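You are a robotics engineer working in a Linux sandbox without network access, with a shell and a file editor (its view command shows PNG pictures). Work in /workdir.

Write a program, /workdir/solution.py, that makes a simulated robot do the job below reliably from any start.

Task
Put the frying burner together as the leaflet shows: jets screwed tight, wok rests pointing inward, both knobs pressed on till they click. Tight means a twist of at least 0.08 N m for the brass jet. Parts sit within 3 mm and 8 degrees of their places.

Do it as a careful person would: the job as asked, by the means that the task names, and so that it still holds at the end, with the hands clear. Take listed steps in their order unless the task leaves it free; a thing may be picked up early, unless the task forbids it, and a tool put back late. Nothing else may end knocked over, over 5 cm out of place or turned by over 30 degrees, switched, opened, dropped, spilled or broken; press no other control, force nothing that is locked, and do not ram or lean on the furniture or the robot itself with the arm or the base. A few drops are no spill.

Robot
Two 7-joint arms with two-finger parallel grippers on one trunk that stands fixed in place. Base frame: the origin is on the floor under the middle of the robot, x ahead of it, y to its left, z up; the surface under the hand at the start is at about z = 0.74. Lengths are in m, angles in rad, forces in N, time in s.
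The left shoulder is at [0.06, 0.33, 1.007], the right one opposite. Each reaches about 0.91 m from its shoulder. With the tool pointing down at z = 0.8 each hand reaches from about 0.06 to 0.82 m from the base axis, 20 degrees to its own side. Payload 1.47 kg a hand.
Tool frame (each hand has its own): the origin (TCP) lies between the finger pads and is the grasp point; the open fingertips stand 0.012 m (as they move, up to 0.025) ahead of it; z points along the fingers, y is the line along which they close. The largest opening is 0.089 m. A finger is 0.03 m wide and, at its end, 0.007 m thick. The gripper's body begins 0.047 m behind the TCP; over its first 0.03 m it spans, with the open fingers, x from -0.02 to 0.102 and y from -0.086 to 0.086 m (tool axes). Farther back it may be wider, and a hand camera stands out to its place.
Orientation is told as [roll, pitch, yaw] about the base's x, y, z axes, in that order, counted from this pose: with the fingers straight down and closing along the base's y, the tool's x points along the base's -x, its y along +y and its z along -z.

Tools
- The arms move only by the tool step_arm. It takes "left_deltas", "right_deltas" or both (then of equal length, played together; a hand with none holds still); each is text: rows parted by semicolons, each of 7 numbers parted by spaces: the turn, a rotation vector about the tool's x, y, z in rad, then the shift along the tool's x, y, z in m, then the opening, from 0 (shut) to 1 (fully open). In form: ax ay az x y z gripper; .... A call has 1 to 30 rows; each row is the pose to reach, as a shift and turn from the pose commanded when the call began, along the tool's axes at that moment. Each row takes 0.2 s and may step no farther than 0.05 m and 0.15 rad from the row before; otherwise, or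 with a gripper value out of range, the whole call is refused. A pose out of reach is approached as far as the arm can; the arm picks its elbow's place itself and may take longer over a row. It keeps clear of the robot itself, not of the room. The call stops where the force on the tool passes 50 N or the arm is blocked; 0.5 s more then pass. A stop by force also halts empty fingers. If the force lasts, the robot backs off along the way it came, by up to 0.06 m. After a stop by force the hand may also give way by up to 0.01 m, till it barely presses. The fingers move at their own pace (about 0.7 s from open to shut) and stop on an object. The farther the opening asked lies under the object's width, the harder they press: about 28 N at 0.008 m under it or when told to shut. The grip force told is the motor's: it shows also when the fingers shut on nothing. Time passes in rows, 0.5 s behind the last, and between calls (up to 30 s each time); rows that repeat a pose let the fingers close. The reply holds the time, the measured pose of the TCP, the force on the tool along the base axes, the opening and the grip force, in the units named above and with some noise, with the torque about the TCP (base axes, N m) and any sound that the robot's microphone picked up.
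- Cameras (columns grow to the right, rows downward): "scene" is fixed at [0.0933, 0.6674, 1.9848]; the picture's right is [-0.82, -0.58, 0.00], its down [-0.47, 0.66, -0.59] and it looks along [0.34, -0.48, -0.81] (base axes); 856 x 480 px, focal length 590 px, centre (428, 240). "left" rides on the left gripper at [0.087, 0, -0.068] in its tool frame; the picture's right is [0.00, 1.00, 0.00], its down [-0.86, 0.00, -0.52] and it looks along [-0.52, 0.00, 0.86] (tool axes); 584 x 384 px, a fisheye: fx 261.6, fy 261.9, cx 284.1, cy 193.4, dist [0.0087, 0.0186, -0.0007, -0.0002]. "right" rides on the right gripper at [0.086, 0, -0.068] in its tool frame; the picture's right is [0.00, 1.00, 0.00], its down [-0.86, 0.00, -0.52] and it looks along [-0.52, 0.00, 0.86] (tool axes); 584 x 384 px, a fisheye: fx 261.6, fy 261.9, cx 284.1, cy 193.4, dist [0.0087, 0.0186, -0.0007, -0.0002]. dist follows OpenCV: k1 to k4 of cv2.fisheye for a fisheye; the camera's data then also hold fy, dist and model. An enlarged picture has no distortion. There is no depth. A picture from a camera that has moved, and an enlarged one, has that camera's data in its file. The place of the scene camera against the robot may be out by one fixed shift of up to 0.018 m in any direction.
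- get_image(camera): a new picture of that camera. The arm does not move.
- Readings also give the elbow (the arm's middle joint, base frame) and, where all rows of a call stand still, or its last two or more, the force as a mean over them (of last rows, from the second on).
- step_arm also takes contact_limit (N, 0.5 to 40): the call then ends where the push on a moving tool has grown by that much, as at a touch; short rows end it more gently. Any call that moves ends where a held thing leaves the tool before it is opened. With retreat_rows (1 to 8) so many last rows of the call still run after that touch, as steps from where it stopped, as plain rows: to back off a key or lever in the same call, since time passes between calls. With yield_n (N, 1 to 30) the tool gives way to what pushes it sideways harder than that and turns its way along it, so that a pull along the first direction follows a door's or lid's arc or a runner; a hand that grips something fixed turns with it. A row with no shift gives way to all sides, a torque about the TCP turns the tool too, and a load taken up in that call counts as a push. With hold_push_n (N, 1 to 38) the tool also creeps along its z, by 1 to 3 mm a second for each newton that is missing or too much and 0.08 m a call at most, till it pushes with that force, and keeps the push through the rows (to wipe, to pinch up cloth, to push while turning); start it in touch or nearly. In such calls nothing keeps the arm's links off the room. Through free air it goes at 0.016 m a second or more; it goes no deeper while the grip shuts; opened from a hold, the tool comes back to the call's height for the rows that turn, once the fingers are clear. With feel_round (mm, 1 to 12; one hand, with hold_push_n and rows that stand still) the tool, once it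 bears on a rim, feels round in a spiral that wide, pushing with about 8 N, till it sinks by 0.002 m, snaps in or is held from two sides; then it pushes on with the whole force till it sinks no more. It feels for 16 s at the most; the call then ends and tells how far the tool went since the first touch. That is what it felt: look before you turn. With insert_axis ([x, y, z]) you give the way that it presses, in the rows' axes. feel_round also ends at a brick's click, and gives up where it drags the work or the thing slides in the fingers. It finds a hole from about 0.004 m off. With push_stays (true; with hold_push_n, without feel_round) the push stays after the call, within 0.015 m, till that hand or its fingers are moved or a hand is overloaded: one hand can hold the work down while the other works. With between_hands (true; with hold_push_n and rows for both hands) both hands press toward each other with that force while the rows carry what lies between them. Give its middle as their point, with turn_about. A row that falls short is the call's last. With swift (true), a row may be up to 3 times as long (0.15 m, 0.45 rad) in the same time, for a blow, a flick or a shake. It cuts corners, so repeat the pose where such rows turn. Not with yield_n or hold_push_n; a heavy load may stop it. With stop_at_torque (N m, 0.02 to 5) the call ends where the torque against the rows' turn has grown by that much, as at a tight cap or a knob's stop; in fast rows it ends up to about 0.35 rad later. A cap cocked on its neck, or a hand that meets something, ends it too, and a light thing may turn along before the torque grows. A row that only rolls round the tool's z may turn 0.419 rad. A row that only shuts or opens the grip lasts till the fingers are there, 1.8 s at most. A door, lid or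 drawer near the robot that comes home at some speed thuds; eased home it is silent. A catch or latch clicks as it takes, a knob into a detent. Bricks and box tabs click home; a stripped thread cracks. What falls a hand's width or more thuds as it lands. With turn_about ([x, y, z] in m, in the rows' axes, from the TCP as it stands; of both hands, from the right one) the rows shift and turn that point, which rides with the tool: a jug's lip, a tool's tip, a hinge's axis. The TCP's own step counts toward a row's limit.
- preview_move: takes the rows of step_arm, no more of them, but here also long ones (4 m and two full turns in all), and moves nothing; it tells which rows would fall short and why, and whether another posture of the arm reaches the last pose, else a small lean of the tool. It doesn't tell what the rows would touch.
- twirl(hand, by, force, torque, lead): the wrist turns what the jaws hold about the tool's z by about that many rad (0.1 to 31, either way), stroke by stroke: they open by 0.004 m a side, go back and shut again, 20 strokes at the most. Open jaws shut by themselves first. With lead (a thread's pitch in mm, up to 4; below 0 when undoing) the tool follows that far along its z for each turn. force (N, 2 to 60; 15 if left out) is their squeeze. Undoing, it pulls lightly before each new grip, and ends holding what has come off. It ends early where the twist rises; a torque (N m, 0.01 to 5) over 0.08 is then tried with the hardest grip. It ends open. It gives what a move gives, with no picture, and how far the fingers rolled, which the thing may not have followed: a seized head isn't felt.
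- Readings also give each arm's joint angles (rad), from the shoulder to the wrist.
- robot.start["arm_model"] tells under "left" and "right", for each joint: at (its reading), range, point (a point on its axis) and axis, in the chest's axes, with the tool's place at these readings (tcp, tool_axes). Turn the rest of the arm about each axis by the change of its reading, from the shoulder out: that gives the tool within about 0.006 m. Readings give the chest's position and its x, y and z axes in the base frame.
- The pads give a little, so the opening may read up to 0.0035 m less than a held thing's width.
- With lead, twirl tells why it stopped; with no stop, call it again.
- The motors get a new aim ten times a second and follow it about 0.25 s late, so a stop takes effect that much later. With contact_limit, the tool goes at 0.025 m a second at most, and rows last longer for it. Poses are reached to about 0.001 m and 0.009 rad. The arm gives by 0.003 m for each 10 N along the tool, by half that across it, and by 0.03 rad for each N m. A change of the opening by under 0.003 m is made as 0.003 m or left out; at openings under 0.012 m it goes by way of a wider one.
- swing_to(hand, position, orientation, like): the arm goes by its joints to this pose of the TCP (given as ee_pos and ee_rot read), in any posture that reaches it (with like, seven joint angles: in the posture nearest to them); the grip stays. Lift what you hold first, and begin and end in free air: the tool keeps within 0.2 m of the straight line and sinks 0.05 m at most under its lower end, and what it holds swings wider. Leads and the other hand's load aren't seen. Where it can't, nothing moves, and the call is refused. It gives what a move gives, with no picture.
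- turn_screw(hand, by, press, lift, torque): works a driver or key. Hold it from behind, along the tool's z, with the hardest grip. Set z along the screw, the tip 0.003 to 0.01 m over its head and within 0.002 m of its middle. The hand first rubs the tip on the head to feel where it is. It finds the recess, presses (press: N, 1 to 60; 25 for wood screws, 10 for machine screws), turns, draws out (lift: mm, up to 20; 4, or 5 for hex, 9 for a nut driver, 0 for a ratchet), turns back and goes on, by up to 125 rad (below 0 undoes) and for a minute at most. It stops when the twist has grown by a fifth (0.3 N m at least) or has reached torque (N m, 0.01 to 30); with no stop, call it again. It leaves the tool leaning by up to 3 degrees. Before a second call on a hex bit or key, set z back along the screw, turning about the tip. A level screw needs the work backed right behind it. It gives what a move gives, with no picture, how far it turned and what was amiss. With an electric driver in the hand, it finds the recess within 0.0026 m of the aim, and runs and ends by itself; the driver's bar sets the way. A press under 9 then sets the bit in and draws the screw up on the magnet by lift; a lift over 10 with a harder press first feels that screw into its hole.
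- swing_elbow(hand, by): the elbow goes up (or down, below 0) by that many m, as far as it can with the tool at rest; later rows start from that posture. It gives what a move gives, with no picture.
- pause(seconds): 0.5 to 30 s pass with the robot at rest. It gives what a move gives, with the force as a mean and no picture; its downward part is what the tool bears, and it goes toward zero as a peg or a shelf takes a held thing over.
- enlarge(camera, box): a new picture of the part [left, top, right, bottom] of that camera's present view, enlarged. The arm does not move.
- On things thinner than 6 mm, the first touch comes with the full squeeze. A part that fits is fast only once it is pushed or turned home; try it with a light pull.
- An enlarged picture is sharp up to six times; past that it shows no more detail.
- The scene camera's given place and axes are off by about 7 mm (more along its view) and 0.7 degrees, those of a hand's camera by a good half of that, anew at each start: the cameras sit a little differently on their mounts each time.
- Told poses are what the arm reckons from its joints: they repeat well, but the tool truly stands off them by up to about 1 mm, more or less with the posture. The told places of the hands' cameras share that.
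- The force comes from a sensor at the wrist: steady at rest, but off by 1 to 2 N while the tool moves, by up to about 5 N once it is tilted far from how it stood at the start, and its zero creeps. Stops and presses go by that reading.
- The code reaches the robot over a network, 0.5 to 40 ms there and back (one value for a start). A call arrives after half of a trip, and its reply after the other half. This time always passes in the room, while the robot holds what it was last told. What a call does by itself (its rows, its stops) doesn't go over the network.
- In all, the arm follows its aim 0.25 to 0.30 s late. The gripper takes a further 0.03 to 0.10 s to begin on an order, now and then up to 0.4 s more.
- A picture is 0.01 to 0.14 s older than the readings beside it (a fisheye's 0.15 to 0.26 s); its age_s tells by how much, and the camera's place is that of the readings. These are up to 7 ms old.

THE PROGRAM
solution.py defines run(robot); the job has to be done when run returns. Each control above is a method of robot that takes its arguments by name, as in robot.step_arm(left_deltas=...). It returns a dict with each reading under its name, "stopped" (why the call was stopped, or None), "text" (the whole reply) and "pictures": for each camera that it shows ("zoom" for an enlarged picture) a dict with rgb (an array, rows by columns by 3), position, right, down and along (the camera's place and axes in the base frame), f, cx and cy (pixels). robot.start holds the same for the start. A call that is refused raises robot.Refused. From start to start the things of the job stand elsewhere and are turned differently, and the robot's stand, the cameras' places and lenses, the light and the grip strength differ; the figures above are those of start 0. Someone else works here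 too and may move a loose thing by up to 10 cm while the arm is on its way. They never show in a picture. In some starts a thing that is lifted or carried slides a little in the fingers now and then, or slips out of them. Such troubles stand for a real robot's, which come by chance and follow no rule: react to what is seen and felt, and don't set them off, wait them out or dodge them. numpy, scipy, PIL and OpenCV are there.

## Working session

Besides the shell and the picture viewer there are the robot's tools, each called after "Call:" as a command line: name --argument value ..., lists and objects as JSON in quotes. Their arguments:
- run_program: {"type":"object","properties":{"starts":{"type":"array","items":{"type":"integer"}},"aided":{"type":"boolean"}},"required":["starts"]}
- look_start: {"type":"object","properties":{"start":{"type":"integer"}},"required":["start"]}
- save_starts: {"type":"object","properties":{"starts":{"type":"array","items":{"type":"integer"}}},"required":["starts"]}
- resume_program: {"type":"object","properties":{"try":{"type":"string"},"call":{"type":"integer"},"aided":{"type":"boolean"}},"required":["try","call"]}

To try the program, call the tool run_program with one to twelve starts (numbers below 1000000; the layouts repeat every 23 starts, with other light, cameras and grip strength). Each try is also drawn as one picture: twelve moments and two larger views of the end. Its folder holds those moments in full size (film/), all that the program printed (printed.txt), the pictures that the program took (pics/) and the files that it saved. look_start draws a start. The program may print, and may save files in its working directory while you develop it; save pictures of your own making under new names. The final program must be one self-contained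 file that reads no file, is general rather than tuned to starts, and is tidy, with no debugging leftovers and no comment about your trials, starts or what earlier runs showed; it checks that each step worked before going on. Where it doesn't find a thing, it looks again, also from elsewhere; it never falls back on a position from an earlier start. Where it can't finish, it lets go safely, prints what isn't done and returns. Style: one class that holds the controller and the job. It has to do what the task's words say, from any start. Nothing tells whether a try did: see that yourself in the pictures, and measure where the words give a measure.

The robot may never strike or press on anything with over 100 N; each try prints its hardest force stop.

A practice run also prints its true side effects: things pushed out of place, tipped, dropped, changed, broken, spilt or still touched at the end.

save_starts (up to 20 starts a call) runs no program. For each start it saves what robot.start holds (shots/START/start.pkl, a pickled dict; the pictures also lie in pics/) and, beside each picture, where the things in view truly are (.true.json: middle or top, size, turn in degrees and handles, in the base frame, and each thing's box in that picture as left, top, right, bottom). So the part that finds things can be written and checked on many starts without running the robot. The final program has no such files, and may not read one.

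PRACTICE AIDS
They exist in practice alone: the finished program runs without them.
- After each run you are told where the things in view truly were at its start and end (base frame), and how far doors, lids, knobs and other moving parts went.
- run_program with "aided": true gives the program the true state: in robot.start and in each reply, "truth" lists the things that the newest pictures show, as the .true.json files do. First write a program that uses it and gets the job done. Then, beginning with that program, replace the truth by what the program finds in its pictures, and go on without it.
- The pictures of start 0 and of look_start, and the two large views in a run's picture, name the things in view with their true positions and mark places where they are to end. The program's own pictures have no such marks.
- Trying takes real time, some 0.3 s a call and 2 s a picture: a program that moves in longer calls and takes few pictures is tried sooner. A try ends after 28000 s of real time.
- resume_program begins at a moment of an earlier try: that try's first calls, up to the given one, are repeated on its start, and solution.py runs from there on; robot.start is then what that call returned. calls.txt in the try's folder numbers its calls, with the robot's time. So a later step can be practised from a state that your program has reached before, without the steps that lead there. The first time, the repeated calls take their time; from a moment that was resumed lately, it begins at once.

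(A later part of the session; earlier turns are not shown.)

```bash
cd /workdir; cat dev/src/75_fasten.py dev/src/80_job.py dev/src/9*.py
```

```text
    # ------------------------------------------------------------------ screwing and pressing

    def swept(self, axis, grip, angles, heights=0.0):
        """The tool's poses as it turns clockwise round an upright axis, raised by some heights."""
        return np.array([self.frame(axis + (0, 0, height), -angle) @ grip
                         for angle, height in zip(*np.broadcast_arrays(angles, heights))])

    def stroke_plans(self, jet, hold, enough):
        """Ways to turn a jet on its stud, by strokes that are no longer than is enough; the best first."""
        relief, plans, angles = self.relief(jet), [], np.arange(0, 4 * np.pi, STROKE_STEP)
        for hand, lean in product(HANDS, np.arange(-5, 6) / 10):
            grip = self.grip_pose((0, 0, hold.height + 0.0045), 0.016, 0.0045 - 0.004 * abs(lean), lean)
            poses = self.swept(jet.pose[:3, 3], grip, angles)
            costs = self.crowding(relief, poses, 0.016, (hold.room - 0.016) / 2) + self.strain(hand, relief, poses)
            for run in np.split(np.arange(len(angles)), np.flatnonzero(np.isinf(costs))):
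                if len(run) > 6:
                    first, last = angles[run[[1, -1]]]
                    span = min(last - first, enough)
                    merit = min(last - first, 1.2 * enough) - 4 * abs(lean) - 0.3 * costs[run[1:]].mean()
                    plans.append(Record(hand=hand, grip=self.frame(yaw=(span - first - last) / 2) @ grip, span=span,
                                        swift=not lean, merit=merit + 0.7 * (hand == self.active)))
        return sorted(plans, key=lambda plan: -plan.merit)

    def reach_round(self, jet, seat, hold, enough):
        """Brings open fingers round a jet on its stud; gives the plan for the strokes."""
        for plan in self.stroke_plans(jet, hold, enough)[:8]:
            self.use(plan.hand)
            stroke = self.swept(jet.pose[:3, 3], plan.grip, np.linspace(0, plan.span, 9))
            if (self.travel(plan.hand, self.shifted(stroke[0], z=HOVER), BY_HEXAGON.opening)
                    and self.reaches(plan.hand, *stroke)):
                self.measure_host(seat, self.look(plan.hand, self.corners(seat.host)))
                jet.pose = self.shifted(jet.pose, *(self.seat_pose(seat) - jet.pose)[:2, 3])
                start = self.swept(jet.pose[:3, 3], plan.grip, [0])[0]
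                self.move(plan.hand, self.shifted(start, z=0.035 - hold.height), stride=0.006, contact_limit=5)
                if self.lower(plan.hand, start) < 0.003:
                    self.log('strokes', plan.hand, plan.swift, plan.span, np.degrees(np.arccos(min(1, -start[2, 2]))))  # DEV
                    return plan
                self.rise(plan.hand)
        raise RuntimeError('no hand gets round the jet to turn it')

    def grip_jet(self, hand, jet, hold):
        if abs(self.set_fingers(hand, 0) - 0.017) > 0.004:
            self.set_fingers(hand, hold.opening)
            self.rise(hand)
            self.lose(jet, 'is not on its stud')

    def twist(self, hand, axis):
        """The torque on the tool about an upright axis, by the latest reading."""
        lever = self.tool(hand)[:3, 3] - axis
        return self.now[hand + '_wrist_torque'][2] + np.cross(lever, self.now[hand + '_contact_force'])[2]

    def run_down(self, jet, seat):
        """Turns a jet down its stud by the barrel, in quick strokes, till it resists."""
        jet.pose = self.shifted(self.seat_pose(seat), z=seat.proud)
        plan = self.reach_round(jet, seat, BY_BARREL, 2 * np.pi)
        hand, axis = plan.hand, self.seat_pose(seat)[:3, 3]
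        angles = np.linspace(0, plan.span, int(plan.span / (STROKE_STEP * (3 if plan.swift else 1))) + 2)
        for _ in range(int(THREAD / plan.span) + 2):
            self.grip_jet(hand, jet, BY_BARREL)
            heights = np.maximum(jet.pose[2, 3] - axis[2] - angles * PITCH / (2 * np.pi), 0)
            stroke = self.swept(axis, plan.grip, angles, heights - 0.0005)
            free = self.play(hand, list(stroke[1:]), swift=plan.swift, stop_at_torque=SNUG)
            self.log('stroke', free, self.now[hand + '_contact_force'])  # DEV
            self.set_fingers(hand, BY_BARREL.opening)
            if not free:
                break
            jet.pose = self.shifted(jet.pose, z=axis[2] + heights[-1] - jet.pose[2, 3])
            back = list(self.swept(axis, plan.grip, angles[::-1], heights[-1]))
            self.play(hand, back + back[-1:], swift=plan.swift)
        self.rise(hand)

    def tighten(self, jet, seat, needed):
        """Turns a jet on in small steps, by its hexagon if there is room; tells whether it got tight."""
        jet.pose = self.seat_pose(seat)
        hold = BY_HEXAGON if self.stroke_plans(jet, BY_HEXAGON, LAST_STROKE) else BY_BARREL
        plan = self.reach_round(jet, seat, hold, LAST_STROKE)
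        hand, axis = plan.hand, jet.pose[:3, 3]
        self.call('pause', seconds=0.6)
        idle, twist = self.twist(hand, axis), 0
        self.grip_jet(hand, jet, hold)
        for pose in self.swept(axis, plan.grip, np.arange(0.05, plan.span + 0.01, 0.05)):
            self.play(hand, [pose])
            twist = self.twist(hand, axis) - idle
            self.log('twist', twist, self.now[hand + '_width'], self.now[hand + '_finger_force'], self.now[hand + '_contact_force'])  # DEV
            if twist > needed:
                break
        self.set_fingers(hand, hold.opening)
        self.rise(hand)
        return twist > needed

    def screw(self, jet, seat):
        for needed in TWISTS:
            self.run_down(jet, seat)
            if self.tighten(jet, seat, needed):
                return
        raise RuntimeError('the jet does not get tight')

    def poise(self, relief, poses):
        """Brings shut fingers over the handiest of some poses; gives that pose."""
        costs = {hand: self.crowding(relief, poses, 0, 0.002) + self.strain(hand, relief, poses) + (hand != self.active)
                 for hand in HANDS}
        hand = min(HANDS, key=lambda hand: costs[hand].min())
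        goal = poses[costs[hand].argmin()]
        self.use(hand)
        if np.isinf(costs[hand].min()) or not self.travel(hand, self.shifted(goal, z=0.02), 0):
            raise RuntimeError('the fingers did not get to their place')
        return goal

    def square_head(self, seat):
        """Tightening turns the head to the end of its play: pushes it back to the middle, from between two jets."""
        head = seat.host
        for _ in range(3):
            if abs(self.head_turn(head)) < SQUARE:
                return
            before, gaps = head.pose, self.alike('head', head.pose) @ self.frame(yaw=np.pi / 6)
            start = self.poise(self.relief(), np.vstack([gaps @ self.grip_pose((0.046, 0, 0.035), 0, 0, yaw=yaw) for yaw in (0, np.pi)]))
            hand = self.active
            self.measure_host(seat, self.look(hand, self.corners(head)))
            start, turn = self.follow(head, before, start), self.head_turn(head)
            self.move(hand, self.shifted(start, z=0.015), stride=0.005)
            if self.lower(hand, start) < 0.003:
                axis = head.pose[:3, 3]
                pushed, free = self.swept(axis, self.shifted(start, *-axis), [turn + np.sign(turn) * BETWEEN_JETS, turn])
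                self.move(hand, pushed, stride=0.002, settle=1, contact_limit=12)
                self.log('pushed', turn, self.now[hand + '_contact_force'])  # DEV
                self.move(hand, free, stride=0.004)
            self.rise(hand)
            self.measure_host(seat, self.look(hand, self.corners(head)))

    def press(self, knob, seat):
        """Presses a knob down its stem with the shut fingers, till it clicks."""
        top = self.apply(self.seat_pose(seat), (0, 0, 0.032))
        goal = self.poise(self.relief(knob), np.array([self.grip_pose(top, 0, 0, yaw=yaw) for yaw in np.arange(24) * np.pi / 12]))
        hand = self.active
        short, clicked = self.lower(hand, goal), False
        self.log('knob top', short * 1000)  # DEV
        for force in (30, 38) if short < seat.proud + 0.003 else ():
            self.play(hand, [self.aim[hand]] * 6, hold_push_n=force)
            clicked = 'heard' in self.now['text']
            self.log('pressed', (self.tool(hand) - goal)[:3, 3] * 1000, clicked)  # DEV
            if clicked:
                break
        self.rise(hand)
        if not clicked:
            raise RuntimeError(f'the {knob.kind} does not click')

    # ------------------------------------------------------------------ the job

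    def leaflet_steps(self):
        """The seats in the leaflet's order.  Each has a pose on the base or on the head, the depth
        to which its part goes over or into it, and how far the part stands proud till it is fastened."""
        def seat(kind, on, pose, depth, proud=0.0):
            return Record(kind=kind, on=on, pose=pose, depth=depth, proud=proud, host=None, part=None,
                          fast=False, done=False)

        deck = self.frame((0, 0, DECK))
        seats = [seat('seal', 'base', deck, 0.0215), seat('head', 'base', deck @ self.frame((0, 0, 0.008), np.pi / 6), 0.0135)]
        seats += [seat('jet', 'head', self.frame(yaw=k * np.pi / 3) @ self.frame((STUD_CIRCLE, 0, 0.014)), 0.012, 0.0033)
                  for k in (0, 5, 1, 4, 2, 3)]
        seats += [seat('spreader', 'head', self.frame((0, 0, 0.036)), 0.016), seat('shield', 'base', deck, 0.012)]
        seats += [seat('rest', 'base', self.frame(yaw=k * np.pi / 4) @ self.frame((SOCKET_CIRCLE, 0, DECK), np.pi), 0.012)
                  for k in (1, 7, 3, 5)]
        return seats + [seat(kind, 'base', self.frame((*at, 0.036)), 0.018, 0.0018) for kind, at in STEMS.items()]

    @staticmethod
    def seat_pose(seat):
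        return seat.host.pose @ seat.pose

    def head_turn(self, head):
        """How far the head is turned from the middle of its play on the post."""
        return self.wrap(self.yaw_of(head.pose) - self.yaw_of(self.base) - np.pi / 6, np.pi / 3)

    def find_turn(self, head, views):
        """Finds how the head is turned within its play, by its studs and the jets on them."""
        angles = np.arange(-0.15, 0.151, 0.01) - self.head_turn(head)
        turns = np.array([head.pose @ self.frame(yaw=angle) @ np.linalg.inv(head.pose) for angle in angles])
        wide, scores = [view for view in views if view.fisheye is not None], 0
        for seat in (seat for seat in self.seats if seat.kind == 'jet'):
            mark, pose = ('nozzle', seat.part.pose) if seat.part else ('stud', head.pose @ seat.pose)
            scores += self.agreement(self.shapes[mark], pose, wide, self.around(None), (turns @ pose - pose)[:, :3, 3], 1)
        self.log('turn', scores.argmax() - 15, 'was', self.head_turn(head) * 100, scores.max())  # DEV
        if scores.max() > CERTAIN:
            self.relocate(head, turns[scores.argmax()] @ head.pose)

    def measure_host(self, seat, views):
        """Measures the base or the head anew, as this hand sees it from here."""
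        if seat.on == 'head':
            self.find_turn(seat.host, views)
            return self.measure(seat.host, views, slack=(0.001, 0.001, 0, 0, 0, 0.03))
        return self.measure(seat.host, views, slack=(0.001, 0.001, 0, 0, 0, 0.002), axes=self.frame(self.seat_pose(seat)[:3, 3]))

    def sits(self, seat, views, least=LIKELY):
        """Measures the part in a seat; tells whether it is seen there, level and no prouder than it should be."""
        part, proud = seat.part, 0 if seat.fast else seat.proud
        part.pose = self.shifted(self.seat_pose(seat), z=proud)
        self.measure_host(seat, views)
        part.merit = self.measure(part, views, 0.002 * (part.kind == 'jet'), (0.0007, 0.0007, 0.004, 0.03, 0.03, 0.1), part.pose)
        error = (part.pose - self.seat_pose(seat))[:3, 3]
        self.log('seated', part.kind, part.merit, error * 1000, np.degrees(np.arccos(min(part.pose[2, 2], 1))))  # DEV
        if part.merit < least or np.hypot(*error[:2]) > 0.0025 or error[2] > proud + SEATED or part.pose[2, 2] < np.cos(0.09):
            return False
        part.pose = self.frame(self.seat_pose(seat)[:3, 3] + (0, 0, proud), self.yaw_of(part.pose))
        if part.kind != 'jet':
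            part.pose = self.shifted(part.pose, *error[:2])
        return True

    def check_seated(self, seat):
        """Makes sure by a look, and in doubt by looks from all round, that a part sits in its seat."""
        part = seat.part
        if not (self.sits(seat, self.look(self.active, self.corners(part))) or self.sits(seat, self.look_round(self.corners(part)))):
            seat.part, seat.fast, part.host = None, False, None
            if part.merit < LIKELY:
                self.lose(part, 'is not in its seat')
            raise RuntimeError(f'the {part.kind} does not sit right')

    def bring(self, seat):
        """Makes one move that takes a loose part into a seat or nearer to that."""
        goals = self.alike(seat.kind, self.seat_pose(seat))
        loose = [thing for thing in self.things if thing.kind == seat.kind and thing.host is None]
        if self.lost is not None or not loose:
            place, self.lost = self.lost, None
            return self.search(seat, place)
        if len(loose) > 1:
            loose.sort(key=lambda part: (self.lowest(part) < self.table + DECK / 2, part.pose[2, 2] < UPRIGHT,
                                         self.prospect(part, part.pose, goals)))
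        plans = next(filter(None, (self.next_moves(part, goals) for part in loose)), None) or self.clearing_moves(loose[0])
        if not plans:
            self.lose(loose[0], 'cannot be gripped where it seems to be')
        plan, part = plans[0], plans[0].part
        self.log_plan(plan)  # DEV
        self.attempt = [(plan.hand, plan.take), (plan.hand, plan.leave)]
        self.use(plan.hand)
        if not self.take(plan):
            return
        if plan.relay or plan.slide:
            return self.put_down(plan)
        self.insert(plan, seat)
        part.pose, part.host, seat.part = self.shifted(self.seat_pose(seat), z=seat.proud), seat.host, part

    def recover(self):
        """After a setback: empties the hand."""
        part, hand = self.held, self.active
        if part and self.now[hand + '_width'] > 0.5 * self.held_width:
            self.set_aside()
        if part:
            self.held, self.lost = None, self.middle(part)
            self.forget(part)

    def fill(self, seat):
        """Fits and fastens one part; tells whether that was done."""
        seat.host = next(thing for thing in self.fixtures + self.things if thing.kind == seat.on)
        for _ in range(ROUNDS):
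            try:
                self.recover()
                if seat.part is None:
                    self.bring(seat)
                    continue
                self.check_seated(seat)
                if seat.proud and not seat.fast:
                    (self.screw if seat.kind == 'jet' else self.press)(seat.part, seat)
                    seat.fast = True
                    self.check_seated(seat)
                if seat.kind == 'jet' and all(other.fast for other in self.seats if other.kind == 'jet'):
                    with suppress(RuntimeError):
                        self.square_head(seat)
                return True
            except Exception as setback:
                self.log_trouble(setback)  # DEV
                print(f'Setback: {setback}.')
                self.log('SETBACK', setback)  # DEV
                self.shunned, self.attempt = self.shunned + self.attempt, []
                if all(thing is not seat.part for thing in self.things):
                    seat.part = None
        return False

    def run(self):
        seats = self.seats
        try:
            self.survey()
            for seat in seats:
                self.log('==== seat', seat.kind)  # DEV
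                seat.done = self.fill(seat)
                if not seat.done and seat.kind not in ('seal', 'head'):  # DEV
                    continue  # DEV
                if not seat.done:
                    break
        except Exception as trouble:
            self.log_trouble(trouble)  # DEV
            print(f'Stopped: {trouble}.')
        self.recover()
        if self.active:
            self.park(self.active)
        undone = [seat.kind for seat in seats if not seat.done]
        print('Not done: ' + ', '.join(undone) + '.' if undone else 'The burner is put together.')

    # ---- development only
    NAMES = {'jet': 'brass jet', 'rest': 'wok rest', 'seal': 'fibre seal', 'head': 'burner head', 'spreader': 'flame spreader',
             'shield': 'wind shield', 'red knob': 'red valve knob', 'black knob': 'black valve knob'}
    calls, fits, logfile, keep = 0, 0, None, True

    def log(self, *what):
        import time
        if BurnerJob.logfile is None:
            BurnerJob.logfile, BurnerJob.t0 = open('log.txt', 'w'), time.time()
        def f(v):
            if isinstance(v, (float, np.floating)):
                return f'{v:.4g}'
            if isinstance(v, np.ndarray):
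                return '[' + ' '.join(f'{x:.1f}' if abs(v).max() > 1 else f'{x:.2f}' for x in v.ravel()) + ']'
            return str(v)

    LIMIT = 65 * 60

    def log_trouble(self, trouble):
        import traceback
        if type(trouble) is not RuntimeError:
            self.log('BUG', traceback.format_exc())
            print('BUG', repr(trouble))

    def log_call(self, control, arguments, reply):
        import time
        if self.logfile and time.time() - BurnerJob.t0 > self.LIMIT:
            self.log('WATCHDOG')
            print('WATCHDOG')
            raise Watchdog
        if control in ('step_arm',):
            h = 'left' if 'left_deltas' in arguments else 'right'
            extra = [l for l in reply['text'].split('\n') if not l.startswith(('left_', 'right_', 't:', 'chest', 'truth')) and 'allow a turn' not in l]
            opts = {k: v for k, v in arguments.items() if 'deltas' not in k}
            self.log('   .', h[0], arguments[h + '_deltas'].count(';') + 1, opts or '', np.array(reply[h + '_ee_pos']) * 1000,
                     'F', reply[h + '_contact_force'], 'Tz', reply[h + '_wrist_torque'][2], 'w', reply[h + '_width'],
                     'j3', reply[h + '_joint angles'][2], ' | '.join(extra).replace("; the commanded pose now lies on the row's line, as far along as the tool got", '')
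                     .replace('the force on the tool changed by as much as was asked', 'TOUCH')[:400])

    def true_error(self, kind, pose):
        shape = self.shapes[kind]
        c = self.apply(pose, (shape.corners.min(0) + shape.corners.max(0)) / 2)
        m = [x for x in self.now.get('truth') or [] if x['name'] == self.NAMES.get(kind)]
        if not m:
            return ''
        x = min(m, key=lambda x: np.linalg.norm(c - x['centre']))
        return 'true-est ' + ' '.join(f'{v:.0f}' for v in (x['centre'] - c) * 1000) + f" tilt {x.get('tilt')}"

    def log_fit(self, thing, pose, views, merit):
        BurnerJob.fits += 1
        d = np.r_[(pose - thing.pose)[:3, 3] * 1000, np.degrees(Rotation.from_matrix(pose[:3, :3] @ thing.pose[:3, :3].T).as_rotvec())]
        self.log(f'  fit{self.fits:03d}', thing.kind + '*' * (thing is self.held), f'{merit:.2f}', 'moved', ' '.join(f'{v:.1f}' for v in d), self.true_error(thing.kind, pose))
        if self.keep and not (thing is self.held and merit < 0.4):
            import os
            os.makedirs('fits', exist_ok=True)
            v = views[-1]
            im = np.uint8(255 * (v.rgb[:, :, ::-1] / 255.) ** 0.7).copy()
            for u in self.project(v, self.apply(pose, self.outline(v, thing.shape, pose, self.around(thing))[0])):
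                cv2.circle(im, (int(u[0] * 16), int(u[1] * 16)), 12, (0, 255, 0), -1, cv2.LINE_AA, 4)
            cv2.imwrite(f'fits/{self.fits:03d}.jpg', im)

    def log_things(self):
        self.log('things', len(self.things), '; '.join(f"{t.kind} {t.merit:.2f} {t.pose[0, 3]:.3f} {t.pose[1, 3]:.3f} {t.pose[2, 3]:.3f}" + ('' if t.pose[2, 2] > .98 else ' LYING')
                                                        for t in self.things if t.host is None))

    def log_plan(self, plan):
        tilt = lambda p: round(np.degrees(np.arccos(min(1, -p[2, 2]))))
        self.log('plan', plan.part.kind, plan.hand, 'relay' * plan.relay + 'slide' * plan.slide, 'makeshift' * plan.grip.makeshift, plan.cost, 'tilts', tilt(plan.take), tilt(plan.leave),
                 'w', plan.grip.width, 'gaps', plan.take_gap, plan.leave_gap, plan.take[:3, 3] * 1000, plan.leave[:3, 3] * 1000)


class Watchdog(BaseException):
    pass


def run(robot):
    with suppress(Watchdog):  # DEV
        return BurnerJob(robot).run()  # DEV
    return  # DEV
    BurnerJob(robot).run()
```

```bash
cd /workdir; cat dev/lg.sh; cat dev/exp2.py; grep -n -E "SETBACK|==== seat|plan |things|BUG" runs/020_start7/log.txt | cut -c1-330 | head -60
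```

```text
#!/bin/bash
# lg.sh RUN START from to [all]
awk -v a=$3 -v b=$4 '$1>=a && $1<=b' /workdir/runs/$1_start$2/log.txt | { [ -n "$5" ] && cat || grep -v "   \. "; } | sed -e "s/{'swift': True}/sw/; s/{'contact_limit': \([0-9]*\)}/cl\1/; s/true-est/te/; s/stopped in row/stop/; s/(left hand)//; s/(right hand)//; s/  */ /g" | cut -c1-${W:-135}


import os
START = int(os.getcwd().split('start')[-1]) if 'start' in os.getcwd() else -1
# seat index -> (where, tilt)
CASES = {0: {14: ('table', 2.0), 15: ('table', 1.7), 10: ('table', 1.2)},
         1: {14: ('table', 2.1), 15: ('deck', 0.9), 10: ('table', -1.2)},
         2: {14: ('table', 1.2), 15: ('table', 2.1), 10: ('deck', 0.5)},
         3: {0: ('table', 1.2), 1: ('table', 0.4), 8: ('table', 1.9)},
         4: {0: ('deck', 0.3), 1: ('seat', 0), 8: ('table', 1.2)},
         5: {0: ('seat', 0), 1: None, 8: ('deck', 0.6), 9: ('table', 0.5)},
         6: {9: ('seat', 0), 10: ('table', 0.7), 11: ('seat', 0)},
         7: {9: None, 10: ('deck', -0.6), 14: ('seat', 0)},
         8: {0: None, 1: None, 2: ('head', 0.3), 8: ('seat', 0)},
         9: {0: None, 1: None, 2: ('deck', 0.8), 3: ('seat', 0)},
         }[START % 23]
_steps = BurnerJob.leaflet_steps
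BurnerJob.leaflet_steps = lambda self: [s for k, s in enumerate(_steps(self)) if k in CASES and not setattr(s, 'case', CASES[k])]
BurnerJob.LIMIT = 36 * 60
BurnerJob.square_head = lambda self, seat: None
_find_turn = BurnerJob.find_turn
BurnerJob.find_turn = lambda self, head, views: _find_turn(self, head, views) if any(s.kind == 'jet' for s in self.seats) else None
_bring = BurnerJob.bring
def bring(self, seat):
    case = seat.case
    if not case or self.lost is not None:
        return _bring(self, seat)
    if case[0] == 'seat':
        _bring(self, seat)
        if seat.part:
            part, seat.part, seat.case = seat.part, None, None
            self.lose(part, 'TEST lost in seat')
        return
    loose = [t for t in self.things if t.kind == seat.kind and t.host is None and t.pose[2, 2] > UPRIGHT and self.way_out(t) is None]
    for part in loose:
        spots = {'table': self.free_spots(part), 'deck': [self.apply(self.base, (-0.02, y, DECK + 0.015)) for y in (-0.095, 0.095)],
                 'head': [self.apply(self.base, (-0.03, -0.02, DECK + 0.05))]}[case[0]]
        for spot, scale in ((s, k) for k in (1, 0.9, 0.8, 0.6) for s in spots):
            goals = self.laid_down(part.kind, spot + (0, 0, 0.03), self.on_level(part.shape, self.frame(pitch=case[1] * scale)))[:24]
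            plans = self.plans(part, goals)
            if plans:
                plan = plans[0]
                self.log_plan(plan)
                self.use(plan.hand)
                if not self.take(plan):
                    return
                seat.case = None
                self.travel(plan.hand, plan.leave)
                self.held = None
                self.set_fingers(plan.hand, self.held_width + 0.03)
                self.rise(plan.hand, 0.05)
                for other in loose:
                    if other is not part:
                        other.host = self.fixtures[1] if part.kind == 'jet' or sum(s.kind == 'rest' for s in self.seats) else None
                self.lose(part, f'TEST dropped {case} {scale}')
    seat.case = None
BurnerJob.bring = bring
_fill = BurnerJob.fill
def fill(self, seat):
    done = _fill(self, seat)
    for t in self.things:
        if t.host is self.fixtures[1]:
            t.host = None
    return done
BurnerJob.fill = fill
40: 104.2 things 17 rack 0.59 0.530 -0.176 0.740; head 0.53 0.641 0.216 0.740; shield 0.70 0.612 0.479 0.740; seal 0.86 0.440 0.417 0.740; red knob 0.81 0.409 -0.200 0.740; rest 0.68 0.536 -0.351 0.740; rest 0.60 0.656 -0.077 0.740; rest 0.57 0.687 -0.160 0.740; rest 0.59 0.783 -0.240 0.740; black knob 0.73 0.604 0.347 0.740; je
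41: 104.2 (real 206 cpu 22 MB 325) ==== seat shield
42: 104.2 plan shield left   0.005128 tilts 0 0 w 0.0044 gaps 0.005 0.005 [617.1 408.5 786.8] [628.6 18.9 836.8]
69: 145.7 (real 264 cpu 24 MB 326) ==== seat rest
70: 145.7 plan rest right   0.8233 tilts 5 29 w 0.0118 gaps 0.005 0.005 [535.9 -352.4 811.1] [622.7 -14.6 903.1]
86: 175.2 SETBACK the rest TEST dropped ('deck', -0.6) 1
99: 190.0 things 17 rack 0.59 0.528 -0.174 0.740; head 0.53 0.641 0.216 0.740; seal 0.86 0.440 0.417 0.740; red knob 0.81 0.409 -0.200 0.740; black knob 0.73 0.604 0.347 0.740; jet 0.63 0.449 -0.015 0.740; jet 0.59 0.391 -0.276 0.740; jet 0.63 0.591 -0.277 0.740; jet 0.53 0.620 -0.365 0.740; jet 0.52 0.414 -0.057 0.740; jet 0.56
100: 190.0 SETBACK the rest cannot be gripped where it seems to be
113: 234.4 things 17 rack 0.59 0.529 -0.175 0.740; head 0.53 0.641 0.216 0.740; seal 0.86 0.440 0.417 0.740; red knob 0.81 0.409 -0.200 0.740; black knob 0.73 0.604 0.347 0.740; jet 0.63 0.449 -0.014 0.740; jet 0.59 0.391 -0.276 0.740; jet 0.63 0.591 -0.276 0.740; jet 0.53 0.620 -0.366 0.740; jet 0.52 0.415 -0.056 0.740; jet 0.5
114: 234.4 SETBACK the rest cannot be gripped where it seems to be
128: 264.2 things 17 rack 0.59 0.529 -0.176 0.740; head 0.53 0.641 0.216 0.740; seal 0.86 0.440 0.417 0.740; red knob 0.81 0.409 -0.200 0.740; black knob 0.73 0.604 0.347 0.740; jet 0.63 0.449 -0.013 0.740; jet 0.59 0.391 -0.277 0.740; jet 0.63 0.591 -0.276 0.740; jet 0.53 0.620 -0.366 0.740; jet 0.52 0.413 -0.056 0.740; jet 0.5
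129: 264.2 SETBACK the rest cannot be gripped where it seems to be
143: 293.5 things 17 rack 0.59 0.529 -0.176 0.740; head 0.53 0.641 0.216 0.740; seal 0.86 0.440 0.417 0.740; red knob 0.81 0.409 -0.200 0.740; black knob 0.73 0.604 0.347 0.740; jet 0.63 0.449 -0.014 0.740; jet 0.59 0.391 -0.277 0.740; jet 0.63 0.591 -0.276 0.740; jet 0.53 0.620 -0.366 0.740; jet 0.52 0.415 -0.056 0.740; jet 0.5
144: 293.5 SETBACK the rest cannot be gripped where it seems to be
158: 323.6 things 17 rack 0.59 0.529 -0.176 0.740; head 0.53 0.641 0.216 0.740; seal 0.86 0.440 0.417 0.740; red knob 0.81 0.409 -0.200 0.740; black knob 0.73 0.604 0.347 0.740; jet 0.63 0.450 -0.014 0.740; jet 0.59 0.391 -0.277 0.740; jet 0.63 0.591 -0.276 0.740; jet 0.53 0.620 -0.366 0.740; jet 0.52 0.416 -0.056 0.740; jet 0.5
159: 323.6 SETBACK the rest cannot be gripped where it seems to be
173: 356.9 things 17 rack 0.59 0.529 -0.175 0.740; head 0.53 0.641 0.216 0.740; seal 0.86 0.440 0.417 0.740; red knob 0.81 0.409 -0.200 0.740; black knob 0.73 0.604 0.347 0.740; jet 0.63 0.449 -0.014 0.740; jet 0.59 0.391 -0.276 0.740; jet 0.63 0.591 -0.276 0.740; jet 0.53 0.620 -0.366 0.740; jet 0.52 0.416 -0.056 0.740; jet 0.5
174: 356.9 SETBACK the rest cannot be gripped where it seems to be
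188: 393.4 things 17 rack 0.59 0.529 -0.175 0.740; head 0.53 0.641 0.216 0.740; seal 0.86 0.440 0.417 0.740; red knob 0.81 0.409 -0.200 0.740; black knob 0.73 0.604 0.347 0.740; jet 0.63 0.449 -0.014 0.740; jet 0.59 0.391 -0.277 0.740; jet 0.63 0.591 -0.276 0.740; jet 0.53 0.620 -0.366 0.740; jet 0.52 0.414 -0.057 0.740; jet 0.5
189: 393.4 SETBACK the rest cannot be gripped where it seems to be
203: 431.3 things 17 rack 0.59 0.529 -0.175 0.740; head 0.53 0.641 0.216 0.740; seal 0.86 0.440 0.417 0.740; red knob 0.81 0.409 -0.200 0.740; black knob 0.73 0.604 0.347 0.740; jet 0.63 0.450 -0.015 0.740; jet 0.59 0.391 -0.276 0.740; jet 0.63 0.591 -0.276 0.740; jet 0.53 0.620 -0.366 0.740; jet 0.52 0.416 -0.056 0.740; jet 0.5
204: 431.3 (real 773 cpu 175 MB 317) ==== seat red knob
205: 431.3 plan red knob right   0.03007 tilts 0 0 w 0.034 gaps 0.005 0.005 [409.2 -200.2 784.6] [516.2 107.4 820.6]
230: 468.1 SETBACK the red knob TEST lost in seat
252: 487.3 things 17 rack 0.59 0.528 -0.179 0.740; head 0.53 0.641 0.216 0.740; seal 0.86 0.440 0.417 0.740; rest 0.60 0.656 -0.077 0.740; rest 0.57 0.687 -0.160 0.740; rest 0.59 0.783 -0.240 0.740; black knob 0.73 0.606 0.347 0.740; jet 0.63 0.450 -0.014 0.740; jet 0.59 0.391 -0.277 0.740; jet 0.63 0.591 -0.276 0.740; jet 0.53 
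```

```bash
cd /workdir; grep -n -E "SETBACK|==== seat|plan |things|BUG" runs/020_start2/log.txt | cut -c1-400 | head -50
```

```text
40:  94.2 things 17 rack 0.54 0.613 -0.203 0.740; head 0.55 0.722 0.219 0.740; shield 0.77 0.626 0.438 0.740; seal 0.88 0.456 0.086 0.740; red knob 0.79 0.389 -0.036 0.740; rest 0.63 0.597 -0.375 0.740; rest 0.58 0.714 -0.264 0.740; rest 0.66 0.779 -0.178 0.740; rest 0.67 0.816 -0.325 0.740; black knob 0.79 0.444 0.213 0.740; jet 0.54 0.581 -0.259 0.748; jet 0.64 0.584 -0.097 0.740; jet 0.61 0.499
41:  94.2 (real 190 cpu 22 MB 322) ==== seat rest
42:  94.2 plan rest right   0.6746 tilts 0 29 w 0.0118 gaps 0.005 0.005 [596.6 -374.8 811.7] [683.9 -70.7 905.6]
57: 136.0 SETBACK the rest TEST dropped ('deck', 0.5) 1
74: 149.0 things 17 rack 0.54 0.612 -0.202 0.740; head 0.55 0.722 0.219 0.740; shield 0.77 0.626 0.438 0.740; seal 0.88 0.457 0.086 0.740; red knob 0.79 0.389 -0.035 0.740; black knob 0.79 0.444 0.213 0.740; jet 0.54 0.580 -0.260 0.748; jet 0.64 0.584 -0.097 0.740; jet 0.61 0.499 -0.069 0.740; jet 0.51 0.523 -0.151 0.740; jet 0.57 0.624 -0.094 0.749 LYING; jet 0.58 0.486 -0.278 0.740; spreader 0.6
75: 149.0 plan rest right   2.054 tilts 35 35 w 0.0118 gaps 0.005 0.005 [819.2 -369.9 815.4] [778.5 94.0 865.4]
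78: 175.7 SETBACK the rest is not where it was
87: 190.2 things 17 rack 0.54 0.614 -0.204 0.740; head 0.55 0.722 0.219 0.740; shield 0.77 0.626 0.438 0.740; seal 0.88 0.457 0.086 0.740; red knob 0.79 0.389 -0.035 0.740; black knob 0.79 0.444 0.213 0.740; jet 0.54 0.581 -0.259 0.748; jet 0.64 0.584 -0.097 0.740; jet 0.61 0.499 -0.069 0.740; jet 0.51 0.524 -0.152 0.740; jet 0.57 0.624 -0.094 0.749 LYING; jet 0.58 0.487 -0.277 0.740; spreader 0.6
88: 190.2 SETBACK the rest cannot be gripped where it seems to be
104: 221.2 things 17 rack 0.54 0.613 -0.203 0.740; head 0.55 0.722 0.219 0.740; shield 0.77 0.626 0.438 0.740; seal 0.88 0.457 0.086 0.740; red knob 0.79 0.389 -0.035 0.740; black knob 0.79 0.444 0.213 0.740; jet 0.54 0.580 -0.260 0.748; jet 0.64 0.583 -0.097 0.740; jet 0.61 0.500 -0.070 0.740; jet 0.51 0.523 -0.151 0.740; jet 0.57 0.624 -0.094 0.749 LYING; jet 0.58 0.486 -0.278 0.740; spreader 0.
105: 221.2 SETBACK the rest cannot be gripped where it seems to be
121: 247.6 things 17 rack 0.54 0.613 -0.202 0.740; head 0.55 0.722 0.219 0.740; shield 0.77 0.626 0.438 0.740; seal 0.88 0.457 0.086 0.740; red knob 0.79 0.389 -0.035 0.740; black knob 0.79 0.444 0.213 0.740; jet 0.54 0.580 -0.260 0.748; jet 0.64 0.583 -0.096 0.740; jet 0.61 0.500 -0.069 0.740; jet 0.51 0.524 -0.150 0.740; jet 0.57 0.624 -0.094 0.749 LYING; jet 0.58 0.486 -0.278 0.740; spreader 0.
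122: 247.6 SETBACK the rest cannot be gripped where it seems to be
138: 277.8 things 17 rack 0.54 0.613 -0.203 0.740; head 0.55 0.722 0.219 0.740; shield 0.77 0.626 0.438 0.740; seal 0.88 0.457 0.086 0.740; red knob 0.79 0.389 -0.035 0.740; black knob 0.79 0.444 0.213 0.740; jet 0.54 0.581 -0.260 0.748; jet 0.64 0.584 -0.097 0.740; jet 0.61 0.500 -0.069 0.740; jet 0.51 0.524 -0.151 0.740; jet 0.57 0.624 -0.094 0.749 LYING; jet 0.58 0.486 -0.278 0.740; spreader 0.
139: 277.8 SETBACK the rest cannot be gripped where it seems to be
155: 318.2 things 17 rack 0.54 0.613 -0.203 0.740; head 0.55 0.722 0.219 0.740; shield 0.77 0.626 0.438 0.740; seal 0.88 0.457 0.086 0.740; red knob 0.79 0.389 -0.035 0.740; black knob 0.79 0.444 0.213 0.740; jet 0.54 0.581 -0.260 0.748; jet 0.64 0.583 -0.097 0.740; jet 0.61 0.499 -0.071 0.740; jet 0.51 0.524 -0.151 0.740; jet 0.57 0.624 -0.094 0.749 LYING; jet 0.58 0.486 -0.278 0.740; spreader 0.
156: 318.2 SETBACK the rest cannot be gripped where it seems to be
172: 356.3 things 17 rack 0.54 0.613 -0.203 0.740; head 0.55 0.722 0.219 0.740; shield 0.77 0.626 0.438 0.740; seal 0.88 0.457 0.086 0.740; red knob 0.79 0.389 -0.035 0.740; black knob 0.79 0.444 0.213 0.740; jet 0.54 0.580 -0.260 0.748; jet 0.64 0.583 -0.097 0.740; jet 0.61 0.499 -0.070 0.740; jet 0.51 0.523 -0.151 0.740; jet 0.57 0.624 -0.094 0.749 LYING; jet 0.58 0.486 -0.278 0.740; spreader 0.
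173: 356.3 SETBACK the rest cannot be gripped where it seems to be
189: 395.5 things 17 rack 0.54 0.613 -0.203 0.740; head 0.55 0.722 0.219 0.740; shield 0.77 0.626 0.438 0.740; seal 0.88 0.457 0.086 0.740; red knob 0.79 0.389 -0.035 0.740; black knob 0.79 0.444 0.213 0.740; jet 0.54 0.581 -0.260 0.748; jet 0.64 0.583 -0.097 0.740; jet 0.61 0.500 -0.069 0.740; jet 0.51 0.524 -0.151 0.740; jet 0.57 0.624 -0.094 0.749 LYING; jet 0.58 0.486 -0.278 0.740; spreader 0.
190: 395.5 (real 696 cpu 186 MB 350) ==== seat red knob
191: 395.5 plan red knob right   1.243 tilts 27 42 w 0.034 gaps 0.005 0.005 [395.8 -29.8 783.2] [409.9 -117.9 805.1]
205: 442.5 SETBACK the red knob TEST dropped ('table', 1.2) 1
222: 458.3 things 17 rack 0.54 0.615 -0.204 0.740; head 0.55 0.722 0.219 0.740; shield 0.77 0.626 0.438 0.740; seal 0.88 0.456 0.086 0.740; rest 0.58 0.714 -0.264 0.740; rest 0.66 0.779 -0.178 0.740; rest 0.67 0.816 -0.325 0.740; black knob 0.79 0.444 0.213 0.740; jet 0.54 0.581 -0.260 0.748; jet 0.64 0.584 -0.097 0.740; jet 0.61 0.499 -0.069 0.740; jet 0.51 0.524 -0.151 0.740; jet 0.57 0.624 -0.0
223: 458.3 plan red knob left relay  2.198 tilts 41 35 w 0.034 gaps 0.005 0.005 [372.5 -56.0 772.5] [394.9 -52.3 781.8]
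244: 504.2 plan red knob left   0.003732 tilts 0 0 w 0.034 gaps 0.005 0.005 [386.2 -44.9 785.2] [566.8 57.3 821.2]
279: 532.1 (real 832 cpu 198 MB 350) ==== seat black knob
280: 532.1 plan black knob left   2.479 tilts 45 51 w 0.034 gaps 0.005 0.005 [452.5 208.0 783.3] [429.1 -89.9 795.7]
298: 575.1 SETBACK the black knob TEST dropped ('table', 2.1) 0.8
318: 591.7 things 17 rack 0.54 0.615 -0.204 0.740; head 0.55 0.722 0.219 0.740; shield 0.77 0.626 0.438 0.740; seal 0.88 0.456 0.086 0.740; rest 0.58 0.714 -0.264 0.740; rest 0.66 0.779 -0.178 0.740; rest 0.67 0.816 -0.325 0.740; jet 0.54 0.581 -0.260 0.748; jet 0.64 0.584 -0.097 0.740; jet 0.61 0.499 -0.069 0.740; jet 0.51 0.523 -0.151 0.740; jet 0.57 0.623 -0.094 0.749 LYING; jet 0.58 0.487 -0.2
319: 591.7 plan black knob left relay  2.257 tilts 41 35 w 0.034 gaps 0.005 0.005 [414.1 -100.4 772.5] [390.0 -115.7 781.8]
340: 631.1 plan black knob left   0.05467 tilts 0 0 w 0.034 gaps 0.005 0.005 [399.9 -112.9 785.2] [566.9 3.6 821.2]
```

```bash
cd /workdir; ls runs/020_start7 runs/020_start7/film | head -40; sed -n 99p runs/020_start7/log.txt | tr ';' '\n' | grep -E "rest|rack|jet"; echo; sed -n 104p runs/020_start2/log.txt | tr ';' '\n' | grep -E "rest|rack|jet"; cat dev/replay.py
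```

```text
runs/020_start7:
calls.txt
film
film.png
fits
log.txt
pics
printed.txt
solution.py

runs/020_start7/film:
00_0s.png
01_17s.png
02_41s.png
03_60s.png
04_78s.png
05_98s.png
06_137s.png
07_165s.png
08_224s.png
09_312s.png
10_446s.png
11_504s.png
 190.0 things 17 rack 0.59 0.528 -0.174 0.740
 jet 0.63 0.449 -0.015 0.740
 jet 0.59 0.391 -0.276 0.740
 jet 0.63 0.591 -0.277 0.740
 jet 0.53 0.620 -0.365 0.740
 jet 0.52 0.414 -0.057 0.740
 jet 0.56 0.766 -0.079 0.740
 rest 0.43 0.606 -0.175 0.752 LYING

 221.2 things 17 rack 0.54 0.613 -0.203 0.740
 jet 0.54 0.580 -0.260 0.748
 jet 0.64 0.583 -0.097 0.740
 jet 0.61 0.500 -0.070 0.740
 jet 0.51 0.523 -0.151 0.740
 jet 0.57 0.624 -0.094 0.749 LYING
 jet 0.58 0.486 -0.278 0.740
 rest 0.53 0.722 -0.172 0.753 LYING
"""offline replay of a run's pictures"""
import sys, re, json, glob, numpy as np, cv2, pickle
from off import *
class Run:
    def __init__(r, run, s):
        j=r.j=BurnerJob(Fake(s%23)); j.log=lambda *a: None; j.log_fit=lambda *a: None
        r.d=d=f'/workdir/runs/{run}_start{s}'; B={}; r.lines=open(d+'/log.txt').read().split('\n')
        for l in r.lines:
            m=re.search(r'touched (\w+) \[(.*?)\] \[(.*?)\]',l)
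            if m: B[m[1]]=np.array(m[2].split(),float)/1000; j.mount_error[m[1]]=j.nudge(np.array(m[3].split(),float)/1000)
        j.base=j.frame((B['left']+B['right'])/2); j.table=j.base[2,3]
        for h in HANDS:
            j.offset[h]=j.base[:3,3]-B[h]
            data=json.load(open(f'{d}/pics/000_{h}.json')); data['rgb']=cv2.imread(f'{d}/pics/000_{h}.png')[:,:,::-1]; j.lens[h]=j.picture(h,data)
        j.fixtures=[j.thing('base',j.base)]
        r.T=np.array([float(l.split()[1]) for l in open(d+'/calls.txt') if 'get_image' in l])
        r.P=sorted(int(f.split('/')[-1].split('_')[0]) for f in glob.glob(d+'/pics/*t.png') if '/000_' not in f)
    def views(r, t, width):
        j=r.j; n=r.P[np.abs(r.T-t).argmin()]; out=[]
        for k in (n,n+1):
            f=glob.glob(f'{r.d}/pics/{k:03d}_*.json')
            if not f: break
            f=f[0]; data=json.load(open(f)); data['rgb']=cv2.imread(f[:-5]+'.png')[:,:,::-1]
            if k==n: hand='left' if 'left' in f else 'right'
            j.now[hand+'_width']=width; out.append(j.picture(hand,data))
        return hand,out
```

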